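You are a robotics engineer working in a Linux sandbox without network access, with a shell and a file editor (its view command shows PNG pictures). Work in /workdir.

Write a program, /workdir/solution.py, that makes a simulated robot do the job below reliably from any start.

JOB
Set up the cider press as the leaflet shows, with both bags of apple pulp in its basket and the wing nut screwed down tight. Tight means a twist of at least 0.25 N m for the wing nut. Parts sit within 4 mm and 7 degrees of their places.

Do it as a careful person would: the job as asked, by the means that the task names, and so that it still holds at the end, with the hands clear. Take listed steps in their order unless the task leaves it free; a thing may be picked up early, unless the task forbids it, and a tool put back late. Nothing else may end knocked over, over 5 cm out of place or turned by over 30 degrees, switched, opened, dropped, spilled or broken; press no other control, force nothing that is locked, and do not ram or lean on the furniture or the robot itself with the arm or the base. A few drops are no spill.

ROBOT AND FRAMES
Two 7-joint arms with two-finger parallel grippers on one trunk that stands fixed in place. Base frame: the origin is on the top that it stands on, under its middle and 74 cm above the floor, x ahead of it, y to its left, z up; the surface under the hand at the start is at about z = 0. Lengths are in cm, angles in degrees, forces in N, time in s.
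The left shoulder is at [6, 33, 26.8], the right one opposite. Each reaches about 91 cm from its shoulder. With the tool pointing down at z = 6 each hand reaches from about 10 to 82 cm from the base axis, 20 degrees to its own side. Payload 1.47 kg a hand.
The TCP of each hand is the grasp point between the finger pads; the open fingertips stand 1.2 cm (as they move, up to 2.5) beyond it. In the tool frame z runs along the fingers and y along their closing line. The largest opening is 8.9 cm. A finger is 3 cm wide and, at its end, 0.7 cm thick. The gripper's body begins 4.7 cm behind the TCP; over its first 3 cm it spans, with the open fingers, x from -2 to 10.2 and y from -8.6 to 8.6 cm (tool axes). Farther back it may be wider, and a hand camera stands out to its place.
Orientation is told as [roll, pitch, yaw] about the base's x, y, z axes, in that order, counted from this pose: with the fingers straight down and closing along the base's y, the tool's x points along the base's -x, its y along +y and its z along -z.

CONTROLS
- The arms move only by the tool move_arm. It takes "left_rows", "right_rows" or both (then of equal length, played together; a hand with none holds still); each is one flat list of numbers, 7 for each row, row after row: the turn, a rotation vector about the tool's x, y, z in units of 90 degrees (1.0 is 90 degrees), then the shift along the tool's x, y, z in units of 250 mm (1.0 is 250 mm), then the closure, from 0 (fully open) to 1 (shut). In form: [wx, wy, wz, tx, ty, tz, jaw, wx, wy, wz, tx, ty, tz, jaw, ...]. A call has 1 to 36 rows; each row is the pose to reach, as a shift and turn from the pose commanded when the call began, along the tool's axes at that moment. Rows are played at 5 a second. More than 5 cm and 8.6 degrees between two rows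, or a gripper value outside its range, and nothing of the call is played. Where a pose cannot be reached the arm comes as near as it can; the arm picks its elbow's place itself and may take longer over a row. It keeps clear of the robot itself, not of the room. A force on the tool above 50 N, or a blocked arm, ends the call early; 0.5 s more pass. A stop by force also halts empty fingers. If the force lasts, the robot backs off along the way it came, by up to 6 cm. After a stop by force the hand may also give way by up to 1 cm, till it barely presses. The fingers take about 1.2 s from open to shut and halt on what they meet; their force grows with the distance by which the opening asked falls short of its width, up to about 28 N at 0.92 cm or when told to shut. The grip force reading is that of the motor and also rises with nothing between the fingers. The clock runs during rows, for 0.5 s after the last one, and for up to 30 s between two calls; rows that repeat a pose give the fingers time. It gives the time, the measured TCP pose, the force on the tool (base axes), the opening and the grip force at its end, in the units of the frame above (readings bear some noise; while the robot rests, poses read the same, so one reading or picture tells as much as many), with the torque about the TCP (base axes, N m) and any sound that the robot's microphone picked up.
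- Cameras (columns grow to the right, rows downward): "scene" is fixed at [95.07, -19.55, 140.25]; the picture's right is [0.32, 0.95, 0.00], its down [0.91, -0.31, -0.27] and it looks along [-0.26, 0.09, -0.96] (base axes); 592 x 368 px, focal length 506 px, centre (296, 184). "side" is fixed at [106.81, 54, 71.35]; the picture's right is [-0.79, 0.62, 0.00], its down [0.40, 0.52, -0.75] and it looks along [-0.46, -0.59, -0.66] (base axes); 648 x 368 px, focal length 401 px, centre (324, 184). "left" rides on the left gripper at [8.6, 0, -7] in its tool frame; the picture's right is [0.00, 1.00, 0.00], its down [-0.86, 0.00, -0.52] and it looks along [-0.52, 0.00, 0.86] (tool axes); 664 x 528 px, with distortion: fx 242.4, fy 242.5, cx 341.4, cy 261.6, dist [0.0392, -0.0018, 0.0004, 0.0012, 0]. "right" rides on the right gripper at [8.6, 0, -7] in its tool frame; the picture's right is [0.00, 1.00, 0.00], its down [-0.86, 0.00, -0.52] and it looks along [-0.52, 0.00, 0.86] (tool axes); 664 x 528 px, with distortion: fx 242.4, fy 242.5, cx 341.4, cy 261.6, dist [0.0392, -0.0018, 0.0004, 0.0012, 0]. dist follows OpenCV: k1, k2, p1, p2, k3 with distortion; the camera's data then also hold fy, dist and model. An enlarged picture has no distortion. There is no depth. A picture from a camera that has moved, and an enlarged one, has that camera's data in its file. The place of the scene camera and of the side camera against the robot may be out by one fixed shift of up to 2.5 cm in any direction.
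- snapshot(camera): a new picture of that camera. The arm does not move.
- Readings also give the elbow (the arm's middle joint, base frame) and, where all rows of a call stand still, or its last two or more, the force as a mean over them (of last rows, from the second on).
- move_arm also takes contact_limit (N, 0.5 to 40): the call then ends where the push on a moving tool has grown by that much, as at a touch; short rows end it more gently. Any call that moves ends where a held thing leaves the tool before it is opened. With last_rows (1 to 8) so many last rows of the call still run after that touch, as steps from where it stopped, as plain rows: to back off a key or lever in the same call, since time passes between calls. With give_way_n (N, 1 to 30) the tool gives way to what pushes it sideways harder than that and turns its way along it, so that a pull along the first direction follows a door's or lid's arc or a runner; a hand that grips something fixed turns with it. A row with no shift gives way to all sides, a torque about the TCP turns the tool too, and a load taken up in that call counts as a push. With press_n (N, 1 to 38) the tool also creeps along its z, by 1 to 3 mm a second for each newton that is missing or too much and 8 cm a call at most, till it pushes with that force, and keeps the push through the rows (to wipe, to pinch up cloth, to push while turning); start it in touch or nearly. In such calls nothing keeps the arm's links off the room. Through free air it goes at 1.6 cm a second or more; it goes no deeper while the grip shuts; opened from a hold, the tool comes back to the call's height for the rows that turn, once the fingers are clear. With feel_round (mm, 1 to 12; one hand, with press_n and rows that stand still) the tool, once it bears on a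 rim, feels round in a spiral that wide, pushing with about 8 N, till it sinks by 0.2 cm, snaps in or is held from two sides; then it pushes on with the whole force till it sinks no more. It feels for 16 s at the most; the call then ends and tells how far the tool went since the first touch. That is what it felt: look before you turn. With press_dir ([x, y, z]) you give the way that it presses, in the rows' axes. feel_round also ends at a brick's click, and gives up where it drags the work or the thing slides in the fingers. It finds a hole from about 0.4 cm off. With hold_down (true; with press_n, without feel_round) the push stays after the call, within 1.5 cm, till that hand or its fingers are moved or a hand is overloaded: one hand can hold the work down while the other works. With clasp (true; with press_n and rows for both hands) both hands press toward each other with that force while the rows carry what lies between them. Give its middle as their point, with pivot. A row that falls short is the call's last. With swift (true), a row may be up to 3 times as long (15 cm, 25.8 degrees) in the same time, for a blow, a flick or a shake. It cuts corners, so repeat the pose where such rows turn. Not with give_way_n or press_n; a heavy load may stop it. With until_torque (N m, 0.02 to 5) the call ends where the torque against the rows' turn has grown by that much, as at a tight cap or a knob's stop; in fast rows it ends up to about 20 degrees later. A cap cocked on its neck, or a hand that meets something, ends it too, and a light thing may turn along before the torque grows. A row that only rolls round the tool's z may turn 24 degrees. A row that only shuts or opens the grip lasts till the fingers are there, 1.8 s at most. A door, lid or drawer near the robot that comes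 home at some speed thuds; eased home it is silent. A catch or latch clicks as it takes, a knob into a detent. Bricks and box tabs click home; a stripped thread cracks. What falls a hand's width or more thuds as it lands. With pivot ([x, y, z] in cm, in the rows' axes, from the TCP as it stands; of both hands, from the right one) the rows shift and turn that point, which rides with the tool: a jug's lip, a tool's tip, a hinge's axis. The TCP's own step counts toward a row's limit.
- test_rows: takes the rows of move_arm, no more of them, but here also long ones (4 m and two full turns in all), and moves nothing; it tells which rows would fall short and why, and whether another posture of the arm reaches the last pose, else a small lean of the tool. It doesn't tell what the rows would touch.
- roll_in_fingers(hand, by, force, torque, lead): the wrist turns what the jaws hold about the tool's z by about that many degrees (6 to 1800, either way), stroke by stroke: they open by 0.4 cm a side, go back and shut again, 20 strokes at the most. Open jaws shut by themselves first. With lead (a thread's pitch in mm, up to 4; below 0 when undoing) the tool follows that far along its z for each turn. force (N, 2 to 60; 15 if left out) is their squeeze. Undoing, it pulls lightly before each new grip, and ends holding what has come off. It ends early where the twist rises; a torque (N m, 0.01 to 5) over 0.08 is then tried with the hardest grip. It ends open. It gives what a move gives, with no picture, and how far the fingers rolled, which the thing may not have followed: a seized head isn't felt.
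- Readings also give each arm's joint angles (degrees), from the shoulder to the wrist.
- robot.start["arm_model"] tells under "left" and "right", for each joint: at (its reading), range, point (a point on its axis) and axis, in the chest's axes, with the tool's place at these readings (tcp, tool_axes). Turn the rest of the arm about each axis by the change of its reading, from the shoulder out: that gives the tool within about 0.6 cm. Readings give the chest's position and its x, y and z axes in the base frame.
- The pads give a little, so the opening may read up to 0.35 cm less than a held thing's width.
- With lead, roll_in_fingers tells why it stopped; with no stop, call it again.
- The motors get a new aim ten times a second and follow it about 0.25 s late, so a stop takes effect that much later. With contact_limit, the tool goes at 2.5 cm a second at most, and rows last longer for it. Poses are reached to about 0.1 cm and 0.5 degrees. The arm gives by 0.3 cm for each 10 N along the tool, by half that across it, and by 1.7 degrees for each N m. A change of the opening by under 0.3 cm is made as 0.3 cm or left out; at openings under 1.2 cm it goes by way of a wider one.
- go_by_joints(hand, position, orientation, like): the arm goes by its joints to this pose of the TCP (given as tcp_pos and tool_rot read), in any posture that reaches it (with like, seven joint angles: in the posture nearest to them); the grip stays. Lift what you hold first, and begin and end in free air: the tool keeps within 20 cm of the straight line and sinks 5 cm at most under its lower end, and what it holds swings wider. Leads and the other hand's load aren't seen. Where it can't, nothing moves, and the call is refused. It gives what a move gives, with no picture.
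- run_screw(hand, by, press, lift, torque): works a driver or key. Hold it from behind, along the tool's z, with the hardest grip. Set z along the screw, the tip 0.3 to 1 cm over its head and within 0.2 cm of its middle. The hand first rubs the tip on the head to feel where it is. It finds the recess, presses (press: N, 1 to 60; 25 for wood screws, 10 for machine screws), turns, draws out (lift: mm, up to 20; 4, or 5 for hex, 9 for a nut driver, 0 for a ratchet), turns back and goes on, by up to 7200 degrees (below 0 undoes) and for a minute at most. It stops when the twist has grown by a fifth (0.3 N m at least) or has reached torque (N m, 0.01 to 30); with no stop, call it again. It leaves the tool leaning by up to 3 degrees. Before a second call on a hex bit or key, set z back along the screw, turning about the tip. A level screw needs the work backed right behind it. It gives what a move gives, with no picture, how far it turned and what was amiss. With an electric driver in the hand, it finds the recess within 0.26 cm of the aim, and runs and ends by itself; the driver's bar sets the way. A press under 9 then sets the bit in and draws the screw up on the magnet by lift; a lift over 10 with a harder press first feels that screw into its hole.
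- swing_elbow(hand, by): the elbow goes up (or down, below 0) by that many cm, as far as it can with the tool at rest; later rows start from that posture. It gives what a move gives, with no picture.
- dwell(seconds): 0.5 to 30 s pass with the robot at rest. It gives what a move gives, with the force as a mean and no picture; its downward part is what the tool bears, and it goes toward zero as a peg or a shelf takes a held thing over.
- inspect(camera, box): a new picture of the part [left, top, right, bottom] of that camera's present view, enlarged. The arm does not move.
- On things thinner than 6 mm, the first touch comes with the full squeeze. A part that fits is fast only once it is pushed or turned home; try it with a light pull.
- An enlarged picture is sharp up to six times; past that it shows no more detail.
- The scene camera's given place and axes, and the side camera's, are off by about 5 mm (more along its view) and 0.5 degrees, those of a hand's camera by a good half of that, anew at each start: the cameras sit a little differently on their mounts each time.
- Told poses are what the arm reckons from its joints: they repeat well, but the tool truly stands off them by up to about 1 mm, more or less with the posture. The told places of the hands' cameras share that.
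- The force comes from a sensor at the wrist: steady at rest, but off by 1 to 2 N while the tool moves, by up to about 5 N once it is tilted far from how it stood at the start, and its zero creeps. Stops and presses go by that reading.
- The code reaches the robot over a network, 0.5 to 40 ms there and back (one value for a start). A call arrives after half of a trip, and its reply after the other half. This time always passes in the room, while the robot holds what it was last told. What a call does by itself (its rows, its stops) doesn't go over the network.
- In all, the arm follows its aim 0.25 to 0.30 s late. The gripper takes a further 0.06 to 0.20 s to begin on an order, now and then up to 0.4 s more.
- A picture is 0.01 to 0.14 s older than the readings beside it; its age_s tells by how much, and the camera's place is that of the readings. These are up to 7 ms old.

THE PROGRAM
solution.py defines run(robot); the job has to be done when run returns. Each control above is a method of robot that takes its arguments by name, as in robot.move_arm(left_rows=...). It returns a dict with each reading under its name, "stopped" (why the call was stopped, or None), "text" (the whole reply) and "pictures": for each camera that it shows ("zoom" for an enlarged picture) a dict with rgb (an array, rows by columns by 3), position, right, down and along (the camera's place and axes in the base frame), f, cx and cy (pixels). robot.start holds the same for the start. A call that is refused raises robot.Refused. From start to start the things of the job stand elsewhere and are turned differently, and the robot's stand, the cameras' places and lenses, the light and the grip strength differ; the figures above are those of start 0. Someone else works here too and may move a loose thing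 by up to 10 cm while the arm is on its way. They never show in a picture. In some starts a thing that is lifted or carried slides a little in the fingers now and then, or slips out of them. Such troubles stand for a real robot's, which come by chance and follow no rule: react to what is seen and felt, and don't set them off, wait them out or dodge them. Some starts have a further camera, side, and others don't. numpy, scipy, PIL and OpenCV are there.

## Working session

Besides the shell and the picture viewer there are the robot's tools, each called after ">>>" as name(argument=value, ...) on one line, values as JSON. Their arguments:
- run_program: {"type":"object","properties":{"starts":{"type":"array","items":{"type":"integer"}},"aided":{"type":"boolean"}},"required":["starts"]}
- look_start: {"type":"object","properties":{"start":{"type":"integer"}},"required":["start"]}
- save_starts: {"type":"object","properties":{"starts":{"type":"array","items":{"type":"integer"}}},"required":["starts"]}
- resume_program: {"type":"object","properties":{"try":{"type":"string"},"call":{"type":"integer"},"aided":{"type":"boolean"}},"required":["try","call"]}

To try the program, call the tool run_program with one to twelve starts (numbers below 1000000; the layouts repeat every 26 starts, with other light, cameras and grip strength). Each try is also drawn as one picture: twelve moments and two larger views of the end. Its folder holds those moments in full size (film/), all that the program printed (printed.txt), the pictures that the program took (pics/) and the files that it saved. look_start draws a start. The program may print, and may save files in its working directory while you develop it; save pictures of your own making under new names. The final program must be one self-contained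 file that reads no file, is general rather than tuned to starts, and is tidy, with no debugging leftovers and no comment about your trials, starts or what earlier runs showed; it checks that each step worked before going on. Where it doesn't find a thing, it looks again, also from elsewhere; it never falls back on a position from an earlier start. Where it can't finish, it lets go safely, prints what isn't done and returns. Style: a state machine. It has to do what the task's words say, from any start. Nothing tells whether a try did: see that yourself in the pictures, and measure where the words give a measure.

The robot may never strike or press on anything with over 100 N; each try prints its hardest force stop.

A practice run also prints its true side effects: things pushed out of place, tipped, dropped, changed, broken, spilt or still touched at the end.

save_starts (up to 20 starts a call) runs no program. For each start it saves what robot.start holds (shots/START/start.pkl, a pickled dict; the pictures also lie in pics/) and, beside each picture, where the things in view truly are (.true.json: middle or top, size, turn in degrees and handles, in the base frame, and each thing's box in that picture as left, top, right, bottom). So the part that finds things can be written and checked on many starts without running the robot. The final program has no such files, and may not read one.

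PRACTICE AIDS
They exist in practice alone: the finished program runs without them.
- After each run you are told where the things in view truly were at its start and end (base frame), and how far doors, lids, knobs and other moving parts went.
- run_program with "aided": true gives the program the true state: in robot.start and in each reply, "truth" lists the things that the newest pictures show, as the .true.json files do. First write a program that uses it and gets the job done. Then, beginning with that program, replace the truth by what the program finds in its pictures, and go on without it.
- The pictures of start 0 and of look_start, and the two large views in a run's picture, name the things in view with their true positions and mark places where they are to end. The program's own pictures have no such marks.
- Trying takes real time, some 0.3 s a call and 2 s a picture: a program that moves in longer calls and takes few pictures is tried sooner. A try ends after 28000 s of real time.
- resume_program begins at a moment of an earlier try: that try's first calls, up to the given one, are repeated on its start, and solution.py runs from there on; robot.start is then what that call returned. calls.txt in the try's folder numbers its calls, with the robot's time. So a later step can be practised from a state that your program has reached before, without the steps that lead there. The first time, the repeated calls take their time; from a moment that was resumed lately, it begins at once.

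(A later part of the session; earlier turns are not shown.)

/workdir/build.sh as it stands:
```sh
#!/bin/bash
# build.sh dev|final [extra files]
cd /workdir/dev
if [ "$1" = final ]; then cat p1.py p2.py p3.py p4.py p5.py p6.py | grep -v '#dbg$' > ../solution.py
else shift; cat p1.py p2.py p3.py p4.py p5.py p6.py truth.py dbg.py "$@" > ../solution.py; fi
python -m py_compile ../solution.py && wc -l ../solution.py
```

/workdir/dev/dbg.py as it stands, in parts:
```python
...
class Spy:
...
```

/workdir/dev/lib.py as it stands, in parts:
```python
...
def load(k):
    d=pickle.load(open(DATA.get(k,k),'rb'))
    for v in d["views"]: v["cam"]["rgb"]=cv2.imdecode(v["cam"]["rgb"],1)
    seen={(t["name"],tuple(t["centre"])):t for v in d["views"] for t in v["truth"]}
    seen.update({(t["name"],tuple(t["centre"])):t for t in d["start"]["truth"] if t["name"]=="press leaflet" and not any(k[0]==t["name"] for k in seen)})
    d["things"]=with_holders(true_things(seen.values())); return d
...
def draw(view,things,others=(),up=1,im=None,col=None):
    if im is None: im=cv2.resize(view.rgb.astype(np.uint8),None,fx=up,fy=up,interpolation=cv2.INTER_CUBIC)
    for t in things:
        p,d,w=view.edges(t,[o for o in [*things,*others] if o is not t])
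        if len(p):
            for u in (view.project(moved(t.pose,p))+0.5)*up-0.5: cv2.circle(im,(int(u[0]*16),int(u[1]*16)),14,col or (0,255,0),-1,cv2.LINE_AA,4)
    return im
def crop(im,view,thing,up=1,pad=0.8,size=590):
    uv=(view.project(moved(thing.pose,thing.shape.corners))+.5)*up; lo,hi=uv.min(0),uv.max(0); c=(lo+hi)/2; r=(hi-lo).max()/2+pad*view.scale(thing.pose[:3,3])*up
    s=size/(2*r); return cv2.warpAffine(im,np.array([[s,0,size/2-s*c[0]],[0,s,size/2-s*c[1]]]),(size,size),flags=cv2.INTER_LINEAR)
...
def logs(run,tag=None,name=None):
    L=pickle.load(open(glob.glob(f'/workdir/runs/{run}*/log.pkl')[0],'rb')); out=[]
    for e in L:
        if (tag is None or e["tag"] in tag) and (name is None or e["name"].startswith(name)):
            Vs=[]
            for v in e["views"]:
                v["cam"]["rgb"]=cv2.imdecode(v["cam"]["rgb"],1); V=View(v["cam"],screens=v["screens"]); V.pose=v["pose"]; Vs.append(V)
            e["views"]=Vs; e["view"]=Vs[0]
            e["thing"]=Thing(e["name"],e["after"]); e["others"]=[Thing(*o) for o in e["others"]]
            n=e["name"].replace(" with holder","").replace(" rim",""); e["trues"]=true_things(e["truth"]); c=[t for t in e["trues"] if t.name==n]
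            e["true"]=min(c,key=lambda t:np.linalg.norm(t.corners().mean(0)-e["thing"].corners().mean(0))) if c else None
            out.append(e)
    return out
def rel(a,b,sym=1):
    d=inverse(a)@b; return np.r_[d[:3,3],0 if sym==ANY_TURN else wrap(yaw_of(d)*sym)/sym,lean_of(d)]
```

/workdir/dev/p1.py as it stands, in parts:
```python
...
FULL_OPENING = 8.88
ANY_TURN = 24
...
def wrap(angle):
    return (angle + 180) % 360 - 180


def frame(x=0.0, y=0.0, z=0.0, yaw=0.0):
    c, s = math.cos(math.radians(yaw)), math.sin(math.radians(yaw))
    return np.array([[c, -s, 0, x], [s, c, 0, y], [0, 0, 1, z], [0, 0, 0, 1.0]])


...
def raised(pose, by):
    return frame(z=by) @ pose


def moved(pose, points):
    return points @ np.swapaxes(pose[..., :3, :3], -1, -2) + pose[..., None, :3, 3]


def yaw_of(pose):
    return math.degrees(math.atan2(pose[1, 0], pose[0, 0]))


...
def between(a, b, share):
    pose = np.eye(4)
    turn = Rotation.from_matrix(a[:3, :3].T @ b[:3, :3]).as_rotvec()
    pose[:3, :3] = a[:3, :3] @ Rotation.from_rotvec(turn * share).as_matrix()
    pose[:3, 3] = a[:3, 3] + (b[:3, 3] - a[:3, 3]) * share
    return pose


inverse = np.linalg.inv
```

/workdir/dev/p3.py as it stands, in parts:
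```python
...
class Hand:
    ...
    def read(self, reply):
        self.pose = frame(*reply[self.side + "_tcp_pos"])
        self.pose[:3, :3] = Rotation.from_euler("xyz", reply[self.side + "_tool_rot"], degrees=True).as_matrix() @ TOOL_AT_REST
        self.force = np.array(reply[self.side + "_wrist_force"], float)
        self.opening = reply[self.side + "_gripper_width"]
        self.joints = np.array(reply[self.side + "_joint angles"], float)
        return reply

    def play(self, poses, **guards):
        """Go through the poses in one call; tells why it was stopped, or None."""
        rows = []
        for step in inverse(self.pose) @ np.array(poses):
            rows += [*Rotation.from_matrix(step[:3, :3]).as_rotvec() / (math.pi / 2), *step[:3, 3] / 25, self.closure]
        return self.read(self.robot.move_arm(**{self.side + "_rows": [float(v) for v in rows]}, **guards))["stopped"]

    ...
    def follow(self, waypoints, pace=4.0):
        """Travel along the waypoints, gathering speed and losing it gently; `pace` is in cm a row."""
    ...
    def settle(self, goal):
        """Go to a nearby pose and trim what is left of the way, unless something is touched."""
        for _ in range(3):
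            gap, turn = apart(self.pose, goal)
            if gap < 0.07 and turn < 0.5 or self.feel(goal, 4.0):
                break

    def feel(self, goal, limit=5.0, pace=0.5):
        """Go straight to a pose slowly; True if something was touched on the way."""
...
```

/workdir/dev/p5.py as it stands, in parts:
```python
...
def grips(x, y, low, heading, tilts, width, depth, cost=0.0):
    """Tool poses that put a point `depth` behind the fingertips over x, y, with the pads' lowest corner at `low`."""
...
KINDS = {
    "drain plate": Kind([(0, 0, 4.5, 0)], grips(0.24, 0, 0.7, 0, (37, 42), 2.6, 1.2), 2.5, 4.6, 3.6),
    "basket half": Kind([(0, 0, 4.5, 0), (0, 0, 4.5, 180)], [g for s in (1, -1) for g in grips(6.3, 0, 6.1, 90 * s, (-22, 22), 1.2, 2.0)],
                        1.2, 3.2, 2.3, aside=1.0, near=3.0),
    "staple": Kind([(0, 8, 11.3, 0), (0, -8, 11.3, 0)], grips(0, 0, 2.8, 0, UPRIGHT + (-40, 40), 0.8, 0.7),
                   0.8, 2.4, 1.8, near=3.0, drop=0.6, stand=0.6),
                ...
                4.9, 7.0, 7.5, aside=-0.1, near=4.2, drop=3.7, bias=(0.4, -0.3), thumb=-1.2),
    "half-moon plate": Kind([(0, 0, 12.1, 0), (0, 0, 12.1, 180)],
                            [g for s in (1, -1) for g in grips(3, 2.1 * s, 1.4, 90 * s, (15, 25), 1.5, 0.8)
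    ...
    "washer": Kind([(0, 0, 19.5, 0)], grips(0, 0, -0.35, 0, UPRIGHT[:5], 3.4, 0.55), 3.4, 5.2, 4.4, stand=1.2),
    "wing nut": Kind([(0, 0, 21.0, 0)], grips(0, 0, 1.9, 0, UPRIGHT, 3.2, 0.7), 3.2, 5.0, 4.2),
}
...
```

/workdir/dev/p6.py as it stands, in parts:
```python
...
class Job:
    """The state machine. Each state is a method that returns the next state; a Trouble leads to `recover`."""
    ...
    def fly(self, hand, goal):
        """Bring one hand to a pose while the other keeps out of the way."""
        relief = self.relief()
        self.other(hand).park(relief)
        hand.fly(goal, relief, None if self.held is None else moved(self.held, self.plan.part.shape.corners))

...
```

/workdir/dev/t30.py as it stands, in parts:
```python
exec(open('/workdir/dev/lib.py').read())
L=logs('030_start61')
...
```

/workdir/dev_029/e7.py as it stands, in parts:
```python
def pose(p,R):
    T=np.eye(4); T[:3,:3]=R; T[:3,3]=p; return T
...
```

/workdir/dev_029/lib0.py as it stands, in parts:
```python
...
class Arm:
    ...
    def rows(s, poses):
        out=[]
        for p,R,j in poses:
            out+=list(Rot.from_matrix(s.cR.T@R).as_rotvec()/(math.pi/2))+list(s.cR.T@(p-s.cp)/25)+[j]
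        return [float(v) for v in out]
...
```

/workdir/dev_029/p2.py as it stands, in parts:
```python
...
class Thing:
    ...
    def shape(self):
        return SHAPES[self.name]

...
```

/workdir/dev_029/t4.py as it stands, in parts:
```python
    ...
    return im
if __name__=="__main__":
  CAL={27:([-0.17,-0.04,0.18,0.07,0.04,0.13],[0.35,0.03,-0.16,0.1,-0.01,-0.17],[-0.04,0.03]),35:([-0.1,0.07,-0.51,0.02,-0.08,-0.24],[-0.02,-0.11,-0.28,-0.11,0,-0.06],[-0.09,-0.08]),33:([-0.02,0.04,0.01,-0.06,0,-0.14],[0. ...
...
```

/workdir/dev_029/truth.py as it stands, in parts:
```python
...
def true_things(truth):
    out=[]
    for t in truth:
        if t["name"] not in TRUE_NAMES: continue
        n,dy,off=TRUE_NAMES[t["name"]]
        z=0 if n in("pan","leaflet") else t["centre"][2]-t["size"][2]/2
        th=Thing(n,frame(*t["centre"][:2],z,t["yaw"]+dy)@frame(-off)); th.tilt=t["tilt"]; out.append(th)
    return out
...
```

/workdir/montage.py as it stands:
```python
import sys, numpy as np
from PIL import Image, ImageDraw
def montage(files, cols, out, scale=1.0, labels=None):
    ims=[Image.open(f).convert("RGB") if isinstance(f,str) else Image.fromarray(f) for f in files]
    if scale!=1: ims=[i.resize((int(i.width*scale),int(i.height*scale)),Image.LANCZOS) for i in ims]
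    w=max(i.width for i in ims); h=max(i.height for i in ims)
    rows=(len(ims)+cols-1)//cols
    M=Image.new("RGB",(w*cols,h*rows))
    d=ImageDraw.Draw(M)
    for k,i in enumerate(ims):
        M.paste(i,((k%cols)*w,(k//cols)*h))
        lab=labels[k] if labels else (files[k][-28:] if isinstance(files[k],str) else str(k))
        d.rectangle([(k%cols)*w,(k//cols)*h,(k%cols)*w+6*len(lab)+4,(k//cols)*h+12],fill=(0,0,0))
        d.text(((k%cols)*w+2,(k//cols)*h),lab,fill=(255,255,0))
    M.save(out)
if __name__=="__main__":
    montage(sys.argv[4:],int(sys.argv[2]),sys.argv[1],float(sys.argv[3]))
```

View /workdir/v/a.png

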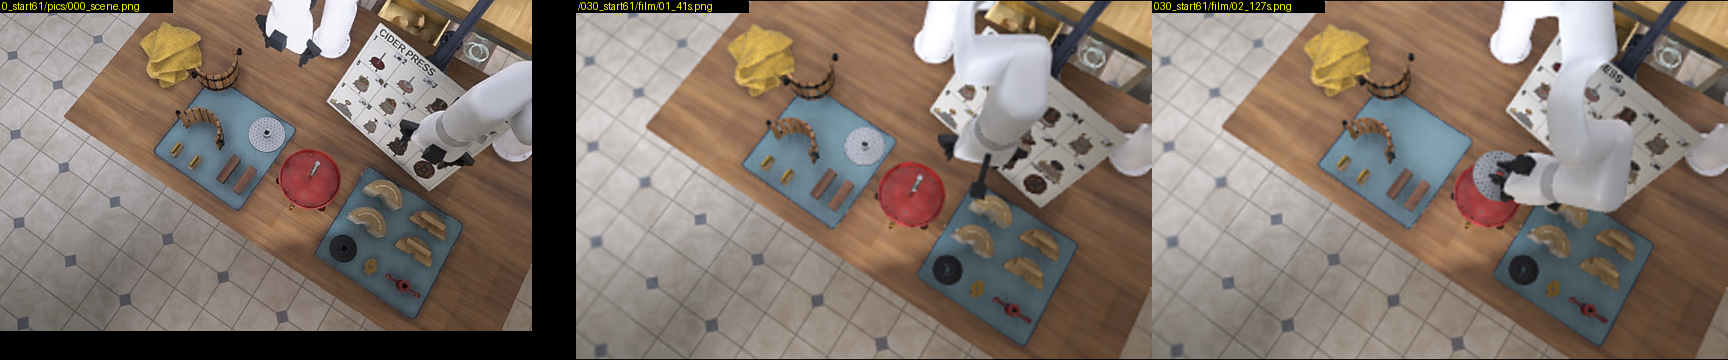

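```bash
cd /workdir
cat > dev/score.py <<'E'
exec(open('/workdir/dev/lib.py').read())
SEATS={n:[frame(*s) for s in k.seats] for n,k in KINDS.items()}; SEATS["wing nut"]=[frame(0,0,19.9)]
def score(ts):
    pan=[t for t in ts if t.name=="pan"][0]; rows=[]
    for t in ts:
        if t.name not in SEATS: continue
        best=None
        for s in SEATS[t.name]:
            P=pan.pose@s; off={"basket half":3.55,"bag":2.95,"half-moon plate":2.95}.get(t.name,0)
            r=rel(P@frame(off),t.pose@frame(off),ANY_TURN if t.name in("wing nut","washer") else t.shape.symmetry)
            d=np.linalg.norm(r[:3])
            if best is None or d<best[0]: best=(d,r)
        rows.append((t.name,best[0],best[1][3],t.tilt,best[1]))
    return rows
if __name__=="__main__":
  for d in sorted(glob.glob(f'/workdir/runs/{sys.argv[1]}_start*')):
    try: L=pickle.load(open(d+'/log.pkl','rb'))
    except Exception: print(d,'no log'); continue
    F=[e for e in L if e['tag']=='final']
    if not F: print(d[-8:],'unfinished'); continue
    ts=true_things(F[-1]['truth']); rows=score(ts)
    print(d[-8:],len(rows),' '.join(f"{n[:3]} {g:.2f}/{y:.0f}"+("!" if g>0.4 or abs(y)>7 or tl>7 else "") for n,g,y,tl,r in sorted(rows,key=lambda r:list(KINDS).index(r[0]))))
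E
python dev/score.py 030; grep -h -E "bias|release|dropped|thumb|verify  bag" runs/030_start{55,56,58,60,64}/dbg.txt | grep -v "^ *thumb.*XX" | cut -c1-170 | awk '/bias/{print ""} {print}' | grep -E "bias|bag" 
```

```text
_start55 14 dra 0.03/0 bas 0.19/0 bas 0.07/0 sta 0.07/-4 sta 0.14/-4 bag 0.27/-8! bag 0.55/5! hal 0.09/0 hal 0.36/2 blo 0.34/0 blo 0.18/1 thr 0.11/0 was 0.11/0 win 0.03/0
_start56 14 dra 0.13/0 bas 0.26/-1 bas 0.26/-1 sta 0.01/-7 sta 0.31/-7 bag 0.52/4! bag 0.11/6 hal 0.19/1 hal 0.41/-2! blo 0.10/-1 blo 0.10/-1 thr 0.10/0 was 0.01/0 win 0.01/0
_start58 14 dra 0.11/0 bas 0.25/0 bas 0.05/0 sta 0.18/-3 sta 0.13/-3 bag 0.24/4 bag 0.26/0 hal 0.29/2 hal 0.08/2 blo 0.09/0 blo 0.08/0 thr 0.14/0 was 0.04/0! win 0.07/0
_start59 unfinished
_start60 14 dra 0.14/0 bas 0.09/-1 bas 0.06/0 sta 0.12/-1 sta 0.07/-1 bag 0.34/-1 bag 0.62/-4! hal 0.26/1 hal 0.15/1 blo 0.17/0 blo 0.03/-1 thr 0.09/0 was 0.09/0 win 0.01/0
_start61 unfinished
_start63 unfinished
_start64 14 dra 0.13/0 bas 0.06/0 bas 0.17/0 sta 0.05/0 sta 0.22/0 bag 0.13/1 bag 0.45/2! hal 0.32/1 hal 0.28/-1 blo 0.05/1 blo 0.08/1 thr 0.11/0 was 0.03/0 win 0.03/0
_start78 14 dra 0.01/0 bas 0.23/-1 bas 0.16/0 sta 0.13/-1 sta 0.15/0 bag 0.30/-2 bag 0.46/-4! hal 0.39/-1 hal 0.39/2 blo 0.15/1 blo 0.17/0 thr 0.01/0 was 0.15/0 win 0.01/0
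_start79 14 dra 0.14/0 bas 0.10/-1 bas 0.09/0 sta 0.09/0 sta 0.05/1 bag 0.34/-2 bag 0.47/-2! hal 0.08/1 hal 0.08/1 blo 0.16/0 blo 0.05/-1 thr 0.13/0 was 0.14/0 win 0.04/0
_start80 unfinished
_start88 14 dra 0.02/0 bas 0.21/0 bas 0.12/0 sta 0.13/-5 sta 0.12/-6 bag 0.32/0 bag 0.23/0 hal 0.24/0 hal 0.13/2 blo 0.10/0 blo 0.08/-1 thr 0.02/0 was 0.02/0 win 0.02/0
      bias (0.45, -0.25)
    release bag TRUE  0.44  0.15  3.60 y  1.0 tilt 1 side -1.0
    dropped bag TRUE  0.56 -0.30  0.00 y  6.0 tilt 0 side -1.0
    verify  bag             m 0.83 | moved  0.62 -0.32  0.04 y  5.6 t 0.4 | err -0.13 -0.14  0.04 y -0.2 tilt 0/0 | TRUE  0.56 -0.30  0.00 y  6.0 tilt 0
      bias (0.28, -0.3)
    release bag TRUE  0.39 -0.20  3.40 y -3.0 tilt 1 side 1.0
    dropped bag TRUE  0.01  0.14  0.00 y -8.0 tilt 0 side 1.0
    verify  bag             m 0.83 | moved  0.01  0.15  0.03 y -8.0 t 0.3 | err  0.16  0.13  0.03 y  0.2 tilt 0/0 | TRUE  0.01  0.14  0.00 y -8.0 tilt 0
      bias (0.28, -0.3)
    release bag TRUE  0.34  0.35  3.60 y  3.0 tilt 1 side -1.0
    dropped bag TRUE  0.06 -0.41  0.00 y  6.0 tilt 0 side -1.0
    verify  bag             m 0.72 | moved  0.02 -0.49  0.10 y  6.6 t 0.4 | err  0.12  0.02  0.10 y  0.2 tilt 0/0 | TRUE  0.06 -0.41  0.00 y  6.0 tilt 0
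      bias (0.45, -0.25)
    release bag TRUE  0.46  0.20  3.60 y  0.0 tilt 1 side -1.0
    dropped bag TRUE -0.13  0.29 -0.00 y  4.0 tilt 0 side -1.0
    verify  bag             m 0.69 | moved  0.06  0.05  0.12 y -2.0 t 1.6 | err -0.01 -0.32  0.12 y -6.6 tilt 0/2 | TRUE -0.13  0.29 -0.00 y  4.0 tilt 0
      bias (0.45, -0.25)
    release bag TRUE  0.42  0.37  3.60 y  0.0 tilt 0 side -1.0
    dropped bag TRUE  0.06 -0.15 -0.00 y  0.0 tilt 0 side -1.0
    verify  bag             m 0.80 | moved -0.00 -0.36  0.00 y  0.2 t 0.4 | err -0.20 -0.30  0.00 y  0.6 tilt 0/0 | TRUE  0.06 -0.15 -0.00 y  0.0 tilt 0
      bias (0.28, -0.3)
      bias (0.28, -0.3)
    release bag TRUE  0.34  0.24  3.60 y  3.0 tilt 1 side -1.0
    dropped bag TRUE  0.29 -0.37  1.60 y  5.0 tilt 6 side -1.0
    verify  bag             m 0.82 | moved -0.18 -0.24  0.03 y  3.7 t 1.1 | err  0.06 -0.19  0.03 y -0.2 tilt 0/1 | TRUE -0.23 -0.15  0.00 y  4.0 tilt 0
      bias (0.28, -0.3)
    release bag TRUE  0.44  0.27  3.50 y  0.0 tilt 0 side -1.0
    dropped bag TRUE  0.05 -0.29  0.00 y -1.0 tilt 0 side -1.0
    verify  bag             m 0.83 | moved  0.00 -0.38  0.02 y -0.9 t 0.4 | err  0.04  0.03  0.02 y -0.0 tilt 0/0 | TRUE  0.05 -0.29  0.00 y -1.0 tilt 0
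      bias (0.28, -0.3)
    release bag TRUE  0.25  0.35  3.60 y  0.0 tilt 0 side -1.0
    dropped bag TRUE  0.28 -0.35  0.00 y -4.0 tilt 0 side -1.0
    verify  bag             m 0.76 | moved  0.28 -0.35  0.11 y -0.0 t 0.2 | err -0.03 -0.04  0.11 y  3.7 tilt 0/0 | TRUE  0.28 -0.35  0.00 y -4.0 tilt 0
      bias (0.28, -0.3)
    release bag TRUE  0.33  0.25  3.70 y  1.0 tilt 0 side -1.0
    dropped bag TRUE -0.05 -0.17 -0.00 y  1.0 tilt 0 side -1.0
    verify  bag             m 0.78 | moved -0.02 -0.19  0.11 y  0.5 t 1.0 | err -0.01 -0.02  0.11 y -0.1 tilt 0/1 | TRUE -0.05 -0.17 -0.00 y  1.0 tilt 0
      bias (0.45, -0.25)
    release bag TRUE  0.57 -0.09  3.60 y  1.0 tilt 1 side -1.0
    dropped bag TRUE  0.38 -0.36  0.00 y  2.0 tilt 0 side -1.0
    verify  bag             m 0.82 | moved  0.30 -0.44  0.20 y  3.8 t 0.2 | err -0.10 -0.05  0.20 y  1.8 tilt 0/0 | TRUE  0.38 -0.36  0.00 y  2.0 tilt 0
```

```bash
cd /workdir; grep -h -E "verify  (staple|half)" runs/030_start{55,56,88,78}/dbg.txt | cut -c1-170; grep -n -E "PLAN (bag|half)|verify  bag|\] choose" runs/030_start60/dbg.txt | sed -n 5,14p | cut -c1-150; grep -E "thumb" runs/030_start60/dbg.txt; ls dev
```

```text
    verify  staple          m 0.85 | moved -0.08  0.12  0.00 y -0.1 t 0.2 | err  0.09  0.09  0.00 y  0.1 tilt 0/0 | TRUE -0.11  0.08  0.00 y  0.0 tilt 0
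    verify  staple          m 0.83 | moved -0.06  0.02 -0.04 y  0.2 t 0.6 | err  0.11  0.03 -0.04 y  0.4 tilt 0/1 | TRUE -0.08  0.06  0.00 y  0.0 tilt 0
    verify  half-moon plate m 0.77 | moved  0.05  0.13  0.14 y  0.2 t 0.5 | err -0.18 -0.09  0.14 y  0.0 tilt 0/0 | TRUE  0.04  0.08 -0.00 y  0.0 tilt 0
    verify  half-moon plate m 0.76 | moved -0.12  0.18  0.13 y  1.4 t 0.2 | err  0.14  0.08  0.13 y -0.5 tilt 0/0 | TRUE -0.15  0.22 -0.00 y  2.0 tilt 0
    verify  staple          m 0.84 | moved -0.01 -0.10  0.00 y  0.4 t 0.2 | err -0.08 -0.03  0.00 y -0.1 tilt 0/0 | TRUE -0.09 -0.10  0.00 y  0.0 tilt 0
    verify  staple          m 0.85 | moved  0.10 -0.18 -0.01 y -0.0 t 0.4 | err -0.14 -0.07 -0.01 y -0.3 tilt 0/0 | TRUE  0.11 -0.20  0.00 y  0.0 tilt 0
    verify  half-moon plate m 0.73 | moved -0.25 -0.02  0.12 y  2.0 t 0.7 | err  0.09 -0.01  0.12 y  0.4 tilt 0/1 | TRUE -0.16  0.05 -0.00 y  1.0 tilt 0
    verify  half-moon plate m 0.76 | moved  0.23 -0.07  0.17 y -1.2 t 0.4 | err -0.19 -0.07  0.17 y  0.3 tilt 0/0 | TRUE  0.26 -0.10 -0.00 y -2.0 tilt 0
    verify  staple          m 0.84 | moved -0.00 -0.05 -0.02 y -0.1 t 0.3 | err  0.01  0.08 -0.02 y -0.1 tilt 0/0 | TRUE -0.01 -0.08  0.00 y  0.0 tilt 0
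    verify  staple          m 0.82 | moved  0.06 -0.23 -0.08 y -0.2 t 0.5 | err  0.04 -0.09 -0.08 y -0.2 tilt 0/0 | TRUE  0.03 -0.09  0.00 y  0.0 tilt 0
    verify  half-moon plate m 0.77 | moved -0.13  0.17  0.13 y  0.8 t 0.5 | err -0.12 -0.12  0.13 y  0.5 tilt 0/0 | TRUE -0.15  0.18  0.00 y  0.0 tilt 0
    verify  half-moon plate m 0.73 | moved  0.07  0.02  0.13 y  2.5 t 0.3 | err  0.13  0.12  0.13 y -0.2 tilt 0/0 | TRUE  0.07  0.01 -0.00 y  2.0 tilt 0
    verify  staple          m 0.83 | moved  0.04  0.09 -0.03 y -0.8 t 0.1 | err  0.11  0.04 -0.03 y -0.4 tilt 0/0 | TRUE  0.05  0.11  0.00 y  0.0 tilt 0
    verify  staple          m 0.77 | moved  0.03  0.07 -0.04 y  0.2 t 0.5 | err  0.23  0.01 -0.04 y  0.7 tilt 0/0 | TRUE  0.07  0.11  0.00 y  0.0 tilt 0
    verify  half-moon plate m 0.76 | moved -0.07 -0.32  0.14 y -1.4 t 0.8 | err -0.05 -0.18  0.14 y  0.3 tilt 0/1 | TRUE -0.17 -0.31  0.00 y -1.0 tilt 0
    verify  half-moon plate m 0.73 | moved  0.11  0.21  0.15 y  1.6 t 0.2 | err  0.11  0.10  0.15 y -0.0 tilt 0/0 | TRUE  0.17  0.25 -0.00 y  2.0 tilt 0
112:[291 s, call 186, cpu 77] choose
135:[328 s, call 213, cpu 79] choose
136:   PLAN bag left cost 3.5 at [33.51 37.19  0.25] h 75 t 12 put h 89 (0, 0, 5.1, 180) side -1.0
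164:    verify  bag             m 0.83 | moved  0.00 -0.38  0.02 y -0.9 t 0.4 | err  0.04  0.03  0.02 y -0.0 tilt 0/0 | TRUE  0.05 -0.29  0.00 y -1.0 
165:[381 s, call 251, cpu 83] choose
166:   PLAN bag left cost 3.9 at [56.93 26.94  0.46] h 90 t 3 put h -91 (0, 0, 5.1, 0) side -1.0
194:    verify  bag             m 0.76 | moved  0.28 -0.35  0.11 y -0.0 t 0.2 | err -0.03 -0.04  0.11 y  3.7 tilt 0/0 | TRUE  0.28 -0.35  0.00 y -4.0 
195:[429 s, call 287, cpu 86] choose
196:   PLAN half-moon plate left cost 4.0 at [46.89 42.89  0.41] h 90 t -22 put h 89 (0, 0, 12.1, 180) side 1.0
222:[473 s, call 316, cpu 90] choose
      thumb 3.0 True 0.08 [-0.8 -0.5  0.7]
      thumb 3.0 True 0.09 [-1.  -0.3  0.3]
      thumb 3.0 True 0.16 [-0.5  0.3  1.5]
      thumb 3.0 True 0.16 [-0.5  0.1  0.8]
      thumb 3.0 True -0.03 [-0.4  0.   1. ]
      thumb 3.0 True -0.02 [-0.4  0.4  1. ]
cal.pkl
dbg.py
e1.py
e2.py
e3.py
e4.py
e5.py
e6.py
e7.py
gripper.pkl
kin.py
lib.py
lib0.py
p1.py
p2.py
p3.py
p4.py
p5.py
p6.py
scenepose.pkl
score.py
sheet.py
t1.py
t10.py
t11.py
t12.py
t13.py
t14.py
t15.py
t16.py
t17.py
t18.py
t19.py
t2.py
t20.py
t21.py
t22.py
t23.py
t24.py
t25.py
t3.py
t30.py
t4.py
t5.py
t6.py
t7.py
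t8.py
t9.py
t_dbg.py
t_plan.py
truth.py
views10.pkl
viz.py
x1.py
x2.py
x3.py
x4.py
x5.py
x6.py
x7.py
x8.py
x_bias.py
xb.py
```

```bash
cd /workdir; cat > dev/xa.py <<'E'

def run(robot):
    job=Job(robot); hand=job.hands[0]
    def look():
        r=robot.inspect(camera="scene",box=[0,0,*robot.start["pictures"]["scene"]["rgb"].shape[1::-1]]); a=r["truth"]
        r=robot.inspect(camera="left",box=[0,0,664,528]); b=r["truth"]
        r=robot.inspect(camera="right",box=[0,0,664,528]); c=r["truth"]
        return true_things({(t["name"],tuple(t["centre"])):t for t in a+b+c}.values())
    ts=look(); job.pan=[t for t in ts if t.name=="pan"][0]; job.loose=[t for t in ts if t is not job.pan]
    P=job.pan.pose.copy()
    def state(tag):
        ts=look(); s=""
        for n in ("bag","basket half"):
            for yaw in (0,180):
                S=P@frame(0,0,KINDS[n].seats[0][2],yaw); t=min([t for t in ts if t.name==n],key=lambda t:abs(wrap(yaw_of(t.pose)-yaw_of(S))))
                s+=" | "+n[:3]+" "+rel(S,t.pose,1)[:-6]+" t%d"%t.tilt
                if n=="bag" and yaw==0: bag=t
        print(tag,s,"| pan",rel(P,[t for t in ts if t.name=="pan"][0].pose,1)[:11]); return bag
    bag=state("start"); S=P@frame(0,0,5.1)
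    g=grips(2.4,0,6.9,0,(12,),5.0,0)[0][1]
    hand.closure=1-5/FULL_OPENING
    job.fly(hand,raised(bag.pose@g,6))
    for N,goal in ((6,(0,0,0,0)),(10,(0,0,0,0)),(10,(0.3,0,0,0)),(10,(-0.2,0,0,0)),(10,(0,0.25,0,-3)),(15,(0,0,0,0)),(4,(0.25,0,0,0)),(4,(0,0,0,0))):
        hand.settle(raised(bag.pose@g,1.0)); f0=hand.force.copy()
        hand.feel(raised(bag.pose@g,-0.6),N,0.15); dz=hand.pose[2,3]-(bag.pose@g)[2,3]
        f1=hand.force-f0
        end=S@frame(*goal)@inverse(bag.pose)@hand.pose
        down=(hand.pose[:3,:3].T@[0,0,-1]).tolist()
        st=hand.play([hand.pose]*3+[between(hand.pose,end,k/6) for k in range(1,7)],press_n=N,press_dir=down)
        f2=hand.force-f0; miss=(hand.pose-end)[:3,3]
        hand.follow([raised(hand.pose,1.2)],0.4)
        print("N",N,goal,"dz %.2f"%dz,f1,f2,st,miss); bag=state("   ")
E
./build.sh dev xa.py
```

```text
1680 ../solution.py
```

>>> resume_program(try="030_start60", call=287, aided=true)

```text
start 60: the program crashed; ended at 430 s after 0 calls; force stops 0; side effects: none; picture: runs/031_start60/film.png
truly, at the start (base frame, cm): press pan middle [54.7, 7.2, 11.1], turned 89.0 degrees; drain plate middle [46.3, -14.7, 1.6], turned 91.0 degrees; basket half middle [45.6, -30.4, 5.4], turned 91.0 degrees; lock staple middle [66.9, -33.7, 2.7], turned 91.0 degrees; apple pulp bag middle [30.8, 38.0, 3.5], turned 75.0 degrees; half-moon plate middle [44.1, 43.0, 1.8], turned 90.0 degrees; press block middle [62.3, -17.3, 1.7], turned 91.0 degrees; basket half middle [56.1, -30.2, 5.4], turned 91.0 degrees; lock staple middle [66.7, -26.7, 2.7], turned 91.0 degrees; apple pulp bag middle [54.1, 27.0, 3.9], turned 90.0 degrees; half-moon plate middle [53.6, 45.3, 1.8], turned -67.0 degrees;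 press block middle [62.2, -11.3, 1.7], turned 91.0 degrees; thrust plate middle [63.6, 24.6, 1.4], turned -154.0 degrees; brass washer middle [64.8, 34.5, 1.4], turned 90.0 degrees; wing nut middle [64.5, 44.5, 2.0], turned 90.0 degrees; press leaflet middle [18.6, -1.6, 13.3], turned 96.0 degrees
truly, at the end (base frame, cm): press pan middle [54.7, 7.2, 11.1], turned 89.0 degrees; drain plate middle [54.3, 7.3, 5.7], turned -135.0 degrees; basket half middle [50.7, 7.2, 9.5], turned 88.0 degrees; lock staple middle [54.0, -0.9, 13.4], turned 88.0 degrees; apple pulp bag middle [51.3, 7.6, 8.6], turned 88.0 degrees; half-moon plate middle [44.1, 43.0, 1.8], turned 90.0 degrees; press block middle [62.3, -17.3, 1.7], turned 91.0 degrees; basket half middle [57.7, 7.1, 9.5], turned -91.0 degrees; lock staple middle [54.4, 15.2, 13.4], turned 88.0 degrees; apple pulp bag middle [57.4, 6.6, 8.6], turned -95.0 degrees; half-moon plate middle [53.6, 45.3, 1.8], turned -67.0 degrees; press block middle [62.2, -11.3, 1.7], turned 91.0 degrees; thrust plate middle [63.6, 24.6, 1.4], turned -154.0 degrees; brass washer middle [64.8, 34.5, 1.4], turned 90.0 degrees; wing nut middle [64.5, 44.5, 2.0], turned 90.0 degrees; pulp tray middle [55.0, 35.5, 0.6], turned 90.0 degrees
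Traceback (most recent call last):
  File "solution.py", line 1651, in run
    job=Job(robot); hand=job.hands[0]
  File "solution.py", line 1140, in __init__
    self.hands = [Hand(robot, "left"), Hand(robot, "right")]
                  ~~~~^^^^^^^^^^^^^^^
  File "solution.py", line 470, in __init__
    self.lens = robot.start["pictures"][side]
                ~~~~~~~~~~~~~~~~~~~~~~~^^^^^^
KeyError: 'left'
```

```bash
cd /workdir; cat > dev/resume.py <<'E'

def patch_start(robot):
    st=dict(robot.start); pics={}
    r=robot.dwell(seconds=0.5); st.update({k:v for k,v in r.items() if k not in("pictures",)})
    for c in ("scene","left","right"): pics[c]=robot.snapshot(camera=c)["pictures"][c]
    st["pictures"]=pics
    spy=Spy(robot); spy.start=st; return spy
E
sed -i 's/^    job=Job(robot); hand/    robot=patch_start(robot); job=Job(robot); hand/' dev/xa.py; ./build.sh dev resume.py xa.py; grep -n "arm_model" dev/x8.py dev/e7.py | head -3
```

```text
1687 ../solution.py
```

>>> resume_program(try="030_start60", call=287, aided=true)

```text
start 60: the program crashed; ended at 461 s after 29 calls; force stops 0; side effects: none; picture: runs/032_start60/film.png
truly, at the start (base frame, cm): press pan middle [54.7, 7.2, 11.1], turned 89.0 degrees; drain plate middle [46.3, -14.7, 1.6], turned 91.0 degrees; basket half middle [45.6, -30.4, 5.4], turned 91.0 degrees; lock staple middle [66.9, -33.7, 2.7], turned 91.0 degrees; apple pulp bag middle [30.8, 38.0, 3.5], turned 75.0 degrees; half-moon plate middle [44.1, 43.0, 1.8], turned 90.0 degrees; press block middle [62.3, -17.3, 1.7], turned 91.0 degrees; basket half middle [56.1, -30.2, 5.4], turned 91.0 degrees; lock staple middle [66.7, -26.7, 2.7], turned 91.0 degrees; apple pulp bag middle [54.1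, 27.0, 3.9], turned 90.0 degrees; half-moon plate middle [53.6, 45.3, 1.8], turned -67.0 degrees; press block middle [62.2, -11.3, 1.7], turned 91.0 degrees; thrust plate middle [63.6, 24.6, 1.4], turned -154.0 degrees; brass washer middle [64.8, 34.5, 1.4], turned 90.0 degrees; wing nut middle [64.5, 44.5, 2.0], turned 90.0 degrees; press leaflet middle [18.6, -1.6, 13.3], turned 96.0 degrees
truly, at the end (base frame, cm): press pan middle [54.7, 7.2, 11.1], turned 89.0 degrees; drain plate middle [54.3, 7.3, 5.7], turned -133.0 degrees; basket half middle [50.7, 7.2, 9.5], turned 88.0 degrees; lock staple middle [54.0, -0.9, 13.4], turned 88.0 degrees; apple pulp bag middle [51.3, 7.6, 8.6], turned 89.0 degrees; half-moon plate middle [44.1, 43.0, 1.8], turned 90.0 degrees; press block middle [62.3, -17.3, 1.7], turned 91.0 degrees; basket half middle [57.7, 7.1, 9.5], turned -91.0 degrees; lock staple middle [54.4, 15.2, 13.4], turned 88.0 degrees; apple pulp bag middle [57.3, 6.9, 8.6], turned -92.0 degrees; half-moon plate middle [53.6, 45.3, 1.8], turned -67.0 degrees; press block middle [62.2, -11.3, 1.7], turned 91.0 degrees; thrust plate middle [63.6, 24.6, 1.4], turned -154.0 degrees; brass washer middle [64.8, 34.5, 1.4], turned 90.0 degrees; wing nut middle [64.5, 44.5, 2.0], turned 90.0 degrees; pulp tray middle [55.0, 35.5, 0.6], turned 90.0 degrees
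start  | bag  0.28 -0.35  0.00 y -4.0 t0 | bag -0.05 -0.29  0.00 y -1.0 t0 | bas -0.04 -0.05  0.00 y  0.0 t0 | bas -0.06  0.13  0.00 y -1.0 t0 | pan -0.00  0.00
N 6 (0, 0, 0, 0) dz 0.06 [-0.7  0.3  1.9] [1.6 0.1 4.7] None [ 0.19 -0.03 -0.05]
     | bag  0.28 -0.25  0.00 y -4.0 t0 | bag  0.05 -0.29  0.00 y -1.0 t0 | bas -0.04 -0.05  0.00 y  0.0 t0 | bas -0.06  0.13  0.00 y -1.0 t0 | pan -0.00  0.00
N 10 (0, 0, 0, 0) dz -0.05 [-2.3  1.1  8.8] [ 1.3 -1.5  8.1] None [ 0.17 -0.08 -0.02]
     | bag  0.17 -0.35  0.00 y -2.0 t0 | bag  0.05 -0.34  0.00 y  0.0 t0 | bas -0.04 -0.05  0.00 y  0.0 t0 | bas -0.06  0.13  0.00 y -1.0 t0 | pan -0.00  0.00
Traceback (most recent call last):
  File "solution.py", line 1686, in run
    hand.follow([raised(hand.pose,1.2)],0.4)
    ~~~~~~~~~~~^^^^^^^^^^^^^^^^^^^^^^^^^^^^^
  File "solution.py", line 521, in follow
    raise Trouble(f"the {self.side} arm was stopped: {stopped}")
<run_path>.Trouble: the left arm was stopped: stopped in row 5 (left hand): the held thing left the tool; the commanded pose is now the measured one
```

```bash
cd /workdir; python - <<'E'
s=open('dev/xa.py').read()
a=s.index("    for N,goal in")
s=s[:a]+'''    def lift():
        for _ in range(3):
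            if not hand.play([raised(hand.pose,0.4*k) for k in (1,2,3)]): break
    for N,step in ((10,(0,0.5,0,0)),(10,(-0.6,0,0,0)),(10,(0.6,0,0,0)),(10,(0,0,0,5)),(16,(-0.6,0,0,0)),(16,(0,-0.5,0,0)),(5,(0,0.5,0,0)),(5,(0.6,0,0,0))):
        hand.settle(raised(bag.pose@g,1.0)); f0=hand.force.copy()
        hand.feel(raised(bag.pose@g,-0.6),4,0.15)
        down=(hand.pose[:3,:3].T@[0,0,-1]).tolist()
        hand.play([hand.pose]*4,press_n=N,press_dir=down); p0=hand.pose.copy()
        print("N",N,step,"dz %.2f"%(hand.pose[2,3]-(bag.pose@g)[2,3]),hand.force-f0)
        for k in range(3):
            end=bag.pose@frame(*np.array(step)*(k+1)/3)@inverse(bag.pose)@p0
            st=hand.play([between(hand.pose,end,k/2) for k in range(1,3)],press_n=N,press_dir=down)
            d=inverse(bag.pose)@hand.pose@inverse(p0)@bag.pose; c=moved(d,np.array([[3.9,0,6.9]]))[0]-[3.9,0,6.9]
            print("     went",c,"%.1f"%yaw_of(d),"force",(hand.force-f0)@bag.pose[:3,:3],st or "")
        lift(); bag=state("   ")
'''
s=s.replace('''        for n in ("bag","basket half"):
            for yaw in (0,180):''','''        for n in ("bag","basket half"):
            for yaw in (0,180)[:2 if n=="bag" else 1]:''')
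open('dev/xa.py','w').write(s)
E
./build.sh dev resume.py xa.py
```

```text
1692 ../solution.py
```

>>> resume_program(try="030_start60", call=287, aided=true)

```text
start 60: the program ran to its end; ended at 518 s after 102 calls; force stops 0; side effects: none; picture: runs/033_start60/film.png
truly, at the start (base frame, cm): press pan middle [54.7, 7.2, 11.1], turned 89.0 degrees; drain plate middle [46.3, -14.7, 1.6], turned 91.0 degrees; basket half middle [45.6, -30.4, 5.4], turned 91.0 degrees; lock staple middle [66.9, -33.7, 2.7], turned 91.0 degrees; apple pulp bag middle [30.8, 38.0, 3.5], turned 75.0 degrees; half-moon plate middle [44.1, 43.0, 1.8], turned 90.0 degrees; press block middle [62.3, -17.3, 1.7], turned 91.0 degrees; basket half middle [56.1, -30.2, 5.4], turned 91.0 degrees; lock staple middle [66.7, -26.7, 2.7], turned 91.0 degrees; apple pulp bag middle [54.1, 27.0, 3.9], turned 90.0 degrees; half-moon plate middle [53.6, 45.3, 1.8], turned -67.0 degrees; press block middle [62.2, -11.3, 1.7], turned 91.0 degrees; thrust plate middle [63.6, 24.6, 1.4], turned -154.0 degrees; brass washer middle [64.8, 34.5, 1.4], turned 90.0 degrees; wing nut middle [64.5, 44.5, 2.0], turned 90.0 degrees; press leaflet middle [18.6, -1.6, 13.3], turned 96.0 degrees
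truly, at the end (base frame, cm): press pan middle [54.7, 7.2, 11.1], turned 89.0 degrees; drain plate middle [54.2, 7.1, 5.7], turned -133.0 degrees; basket half middle [50.7, 7.3, 9.5], turned 88.0 degrees; lock staple middle [54.1, -0.8, 13.4], turned 90.0 degrees; apple pulp bag middle [51.2, 7.4, 8.6], turned 90.0 degrees; half-moon plate middle [44.1, 43.0, 1.8], turned 90.0 degrees; press block middle [62.3, -17.3, 1.7], turned 91.0 degrees; basket half middle [57.9, 7.2, 9.5], turned -92.0 degrees; lock staple middle [54.5, 15.3, 13.4], turned 91.0 degrees; apple pulp bag middle [57.1, 7.2, 8.6], turned -87.0 degrees; half-moon plate middle [53.6, 45.3, 1.8], turned -67.0 degrees; press block middle [62.2, -11.3, 1.7], turned 91.0 degrees; thrust plate middle [63.6, 24.6, 1.4], turned -154.0 degrees; brass washer middle [64.8, 34.5, 1.4], turned 90.0 degrees; wing nut middle [64.5, 44.5, 2.0], turned 90.0 degrees; pulp tray middle [55.0, 35.5, 0.6], turned 90.0 degrees
5  0.00 y  0.0 t0 | pan -0.00  0.00
N 10 (-0.6, 0, 0, 0) dz -0.06 [-2.4  1.4  8.9]
     went [-0.01  0.01  0.01] -0.3 force [1.56 0.54 8.  ] 
     went [-0.2   0.05 -0.  ] -0.2 force [4.81 0.12 7.9 ] 
     went [-0.51  0.05  0.  ] 0.2 force [ 5.42 -0.03  9.4 ] 
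     | bag  0.06  0.20  0.00 y -3.0 t0 | bag  0.15 -0.29  0.00 y -1.0 t0 | bas  0.06  0.05  0.00 y  0.0 t0 | pan -0.00  0.00
N 10 (0.6, 0, 0, 0) dz -0.06 [-3.1  1.6  9.2]
     went [ 0.21 -0.04  0.03] 0.1 force [-3.02  1.59  9.6 ] 
     went [ 0.32 -0.01  0.07] 0.0 force [-2.84  0.5   9.9 ] 
     went [0.55 0.   0.06] -0.0 force [-6.6   1.24 12.1 ] 
     | bag  0.16  0.25  0.00 y -2.0 t0 | bag  0.15 -0.29  0.00 y -1.0 t0 | bas  0.16  0.12  0.00 y -1.0 t0 | pan -0.00  0.00
N 10 (0, 0, 0, 5) dz -0.06 [-2.7  0.6  9.1]
     went [ 0.   -0.01 -0.02] 1.3 force [-2.16 -0.81  9.3 ] 
     went [ 0.04  0.04 -0.01] 3.2 force [-0.57 -2.43  8.5 ] 
     went [ 0.04  0.22 -0.03] 4.8 force [ 1.02 -4.15  9.  ] 
     | bag  0.26  0.14  0.00 y  2.0 t0 | bag  0.15 -0.39  0.00 y  1.0 t0 | bas  0.16  0.12  0.00 y -1.0 t0 | pan -0.00  0.00
N 16 (-0.6, 0, 0, 0) dz -0.12 [-3.   1.1 13.8]
     went [-0.    0.01 -0.01] 0.0 force [-1.58  0.93 14.8 ] 
     went [-0.02  0.02  0.01] 0.0 force [ 6.2  -0.21 11.8 ] 
     went [-0.53  0.03 -0.03] 0.1 force [ 8.   -0.04 13.5 ] 
     | bag -0.24  0.08  0.00 y  3.0 t0 | bag  0.15 -0.39  0.00 y  1.0 t0 | bas  0.16  0.12  0.00 y -1.0 t0 | pan -0.00  0.00
N 16 (0, -0.5, 0, 0) dz -0.13 [-5.   1.3 14.7]
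     went [ 0.02 -0.04 -0.03] 0.1 force [-5.47  3.79 16.4 ] 
     went [ 0.16 -0.22 -0.01] -0.0 force [-3.57  3.93 15.  ] 
     went [ 0.14 -0.24 -0.03] 0.1 force [-1.09  6.14 15.4 ] 
     | bag -0.24 -0.26  0.00 y  2.0 t0 | bag  0.04 -0.19  0.00 y  1.0 t0 | bas  0.16  0.12  0.00 y -1.0 t0 | pan -0.00  0.00
N 5 (0, 0.5, 0, 0) dz 0.01 [-2.5  1.3  5. ]
     went [0.   0.02 0.02] -0.1 force [-1.32 -1.28  3.7 ] 
     went [-0.02  0.22 -0.01] -0.3 force [-0.65 -2.79  4.4 ] 
     went [-0.05  0.51  0.  ] 0.1 force [ 0.17 -2.    3.7 ] 
     | bag -0.14 -0.11  0.00 y  3.0 t0 | bag  0.04 -0.19  0.00 y  1.0 t0 | bas  0.16  0.12  0.00 y -1.0 t0 | pan -0.00  0.00
N 5 (0.6, 0, 0, 0) dz 0.01 [-1.8  0.7  3.6]
     went [0.1  0.02 0.  ] 0.0 force [-2.   -0.03  4.  ] 
     went [ 0.42 -0.03  0.08] 0.1 force [-2.29  0.38  4.7 ] 
     went [0.67 0.02 0.11] -0.0 force [-2.1   0.07  6.  ] 
     | bag -0.03 -0.16  0.00 y  4.0 t0 | bag  0.04 -0.19  0.00 y  1.0 t0 | bas  0.16  0.12  0.00 y -1.0 t0 | pan -0.00  0.00
```

```bash
cd /workdir; cat > dev/t31.py <<'E'
exec(open('/workdir/dev/lib.py').read())
ims=[];labs=[]
for r,k in (('030_start56',1),('030_start60',1),('030_start58',0)):
    e=logs(r,('verify',),'bag')[k]
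    for V in e['views']:
        im=draw(V,[e['true']],e['others'],col=(255,0,255)); im=draw(V,[e['thing']],e['others'],im=im)
        ims.append(crop(im,V,e['thing'],pad=1.5,size=520)); labs.append(r)
montage(ims[0::2]+ims[1::2],3,'v/a.png',1,labs)
E
python dev/t31.py
```

```text
(no output)
```

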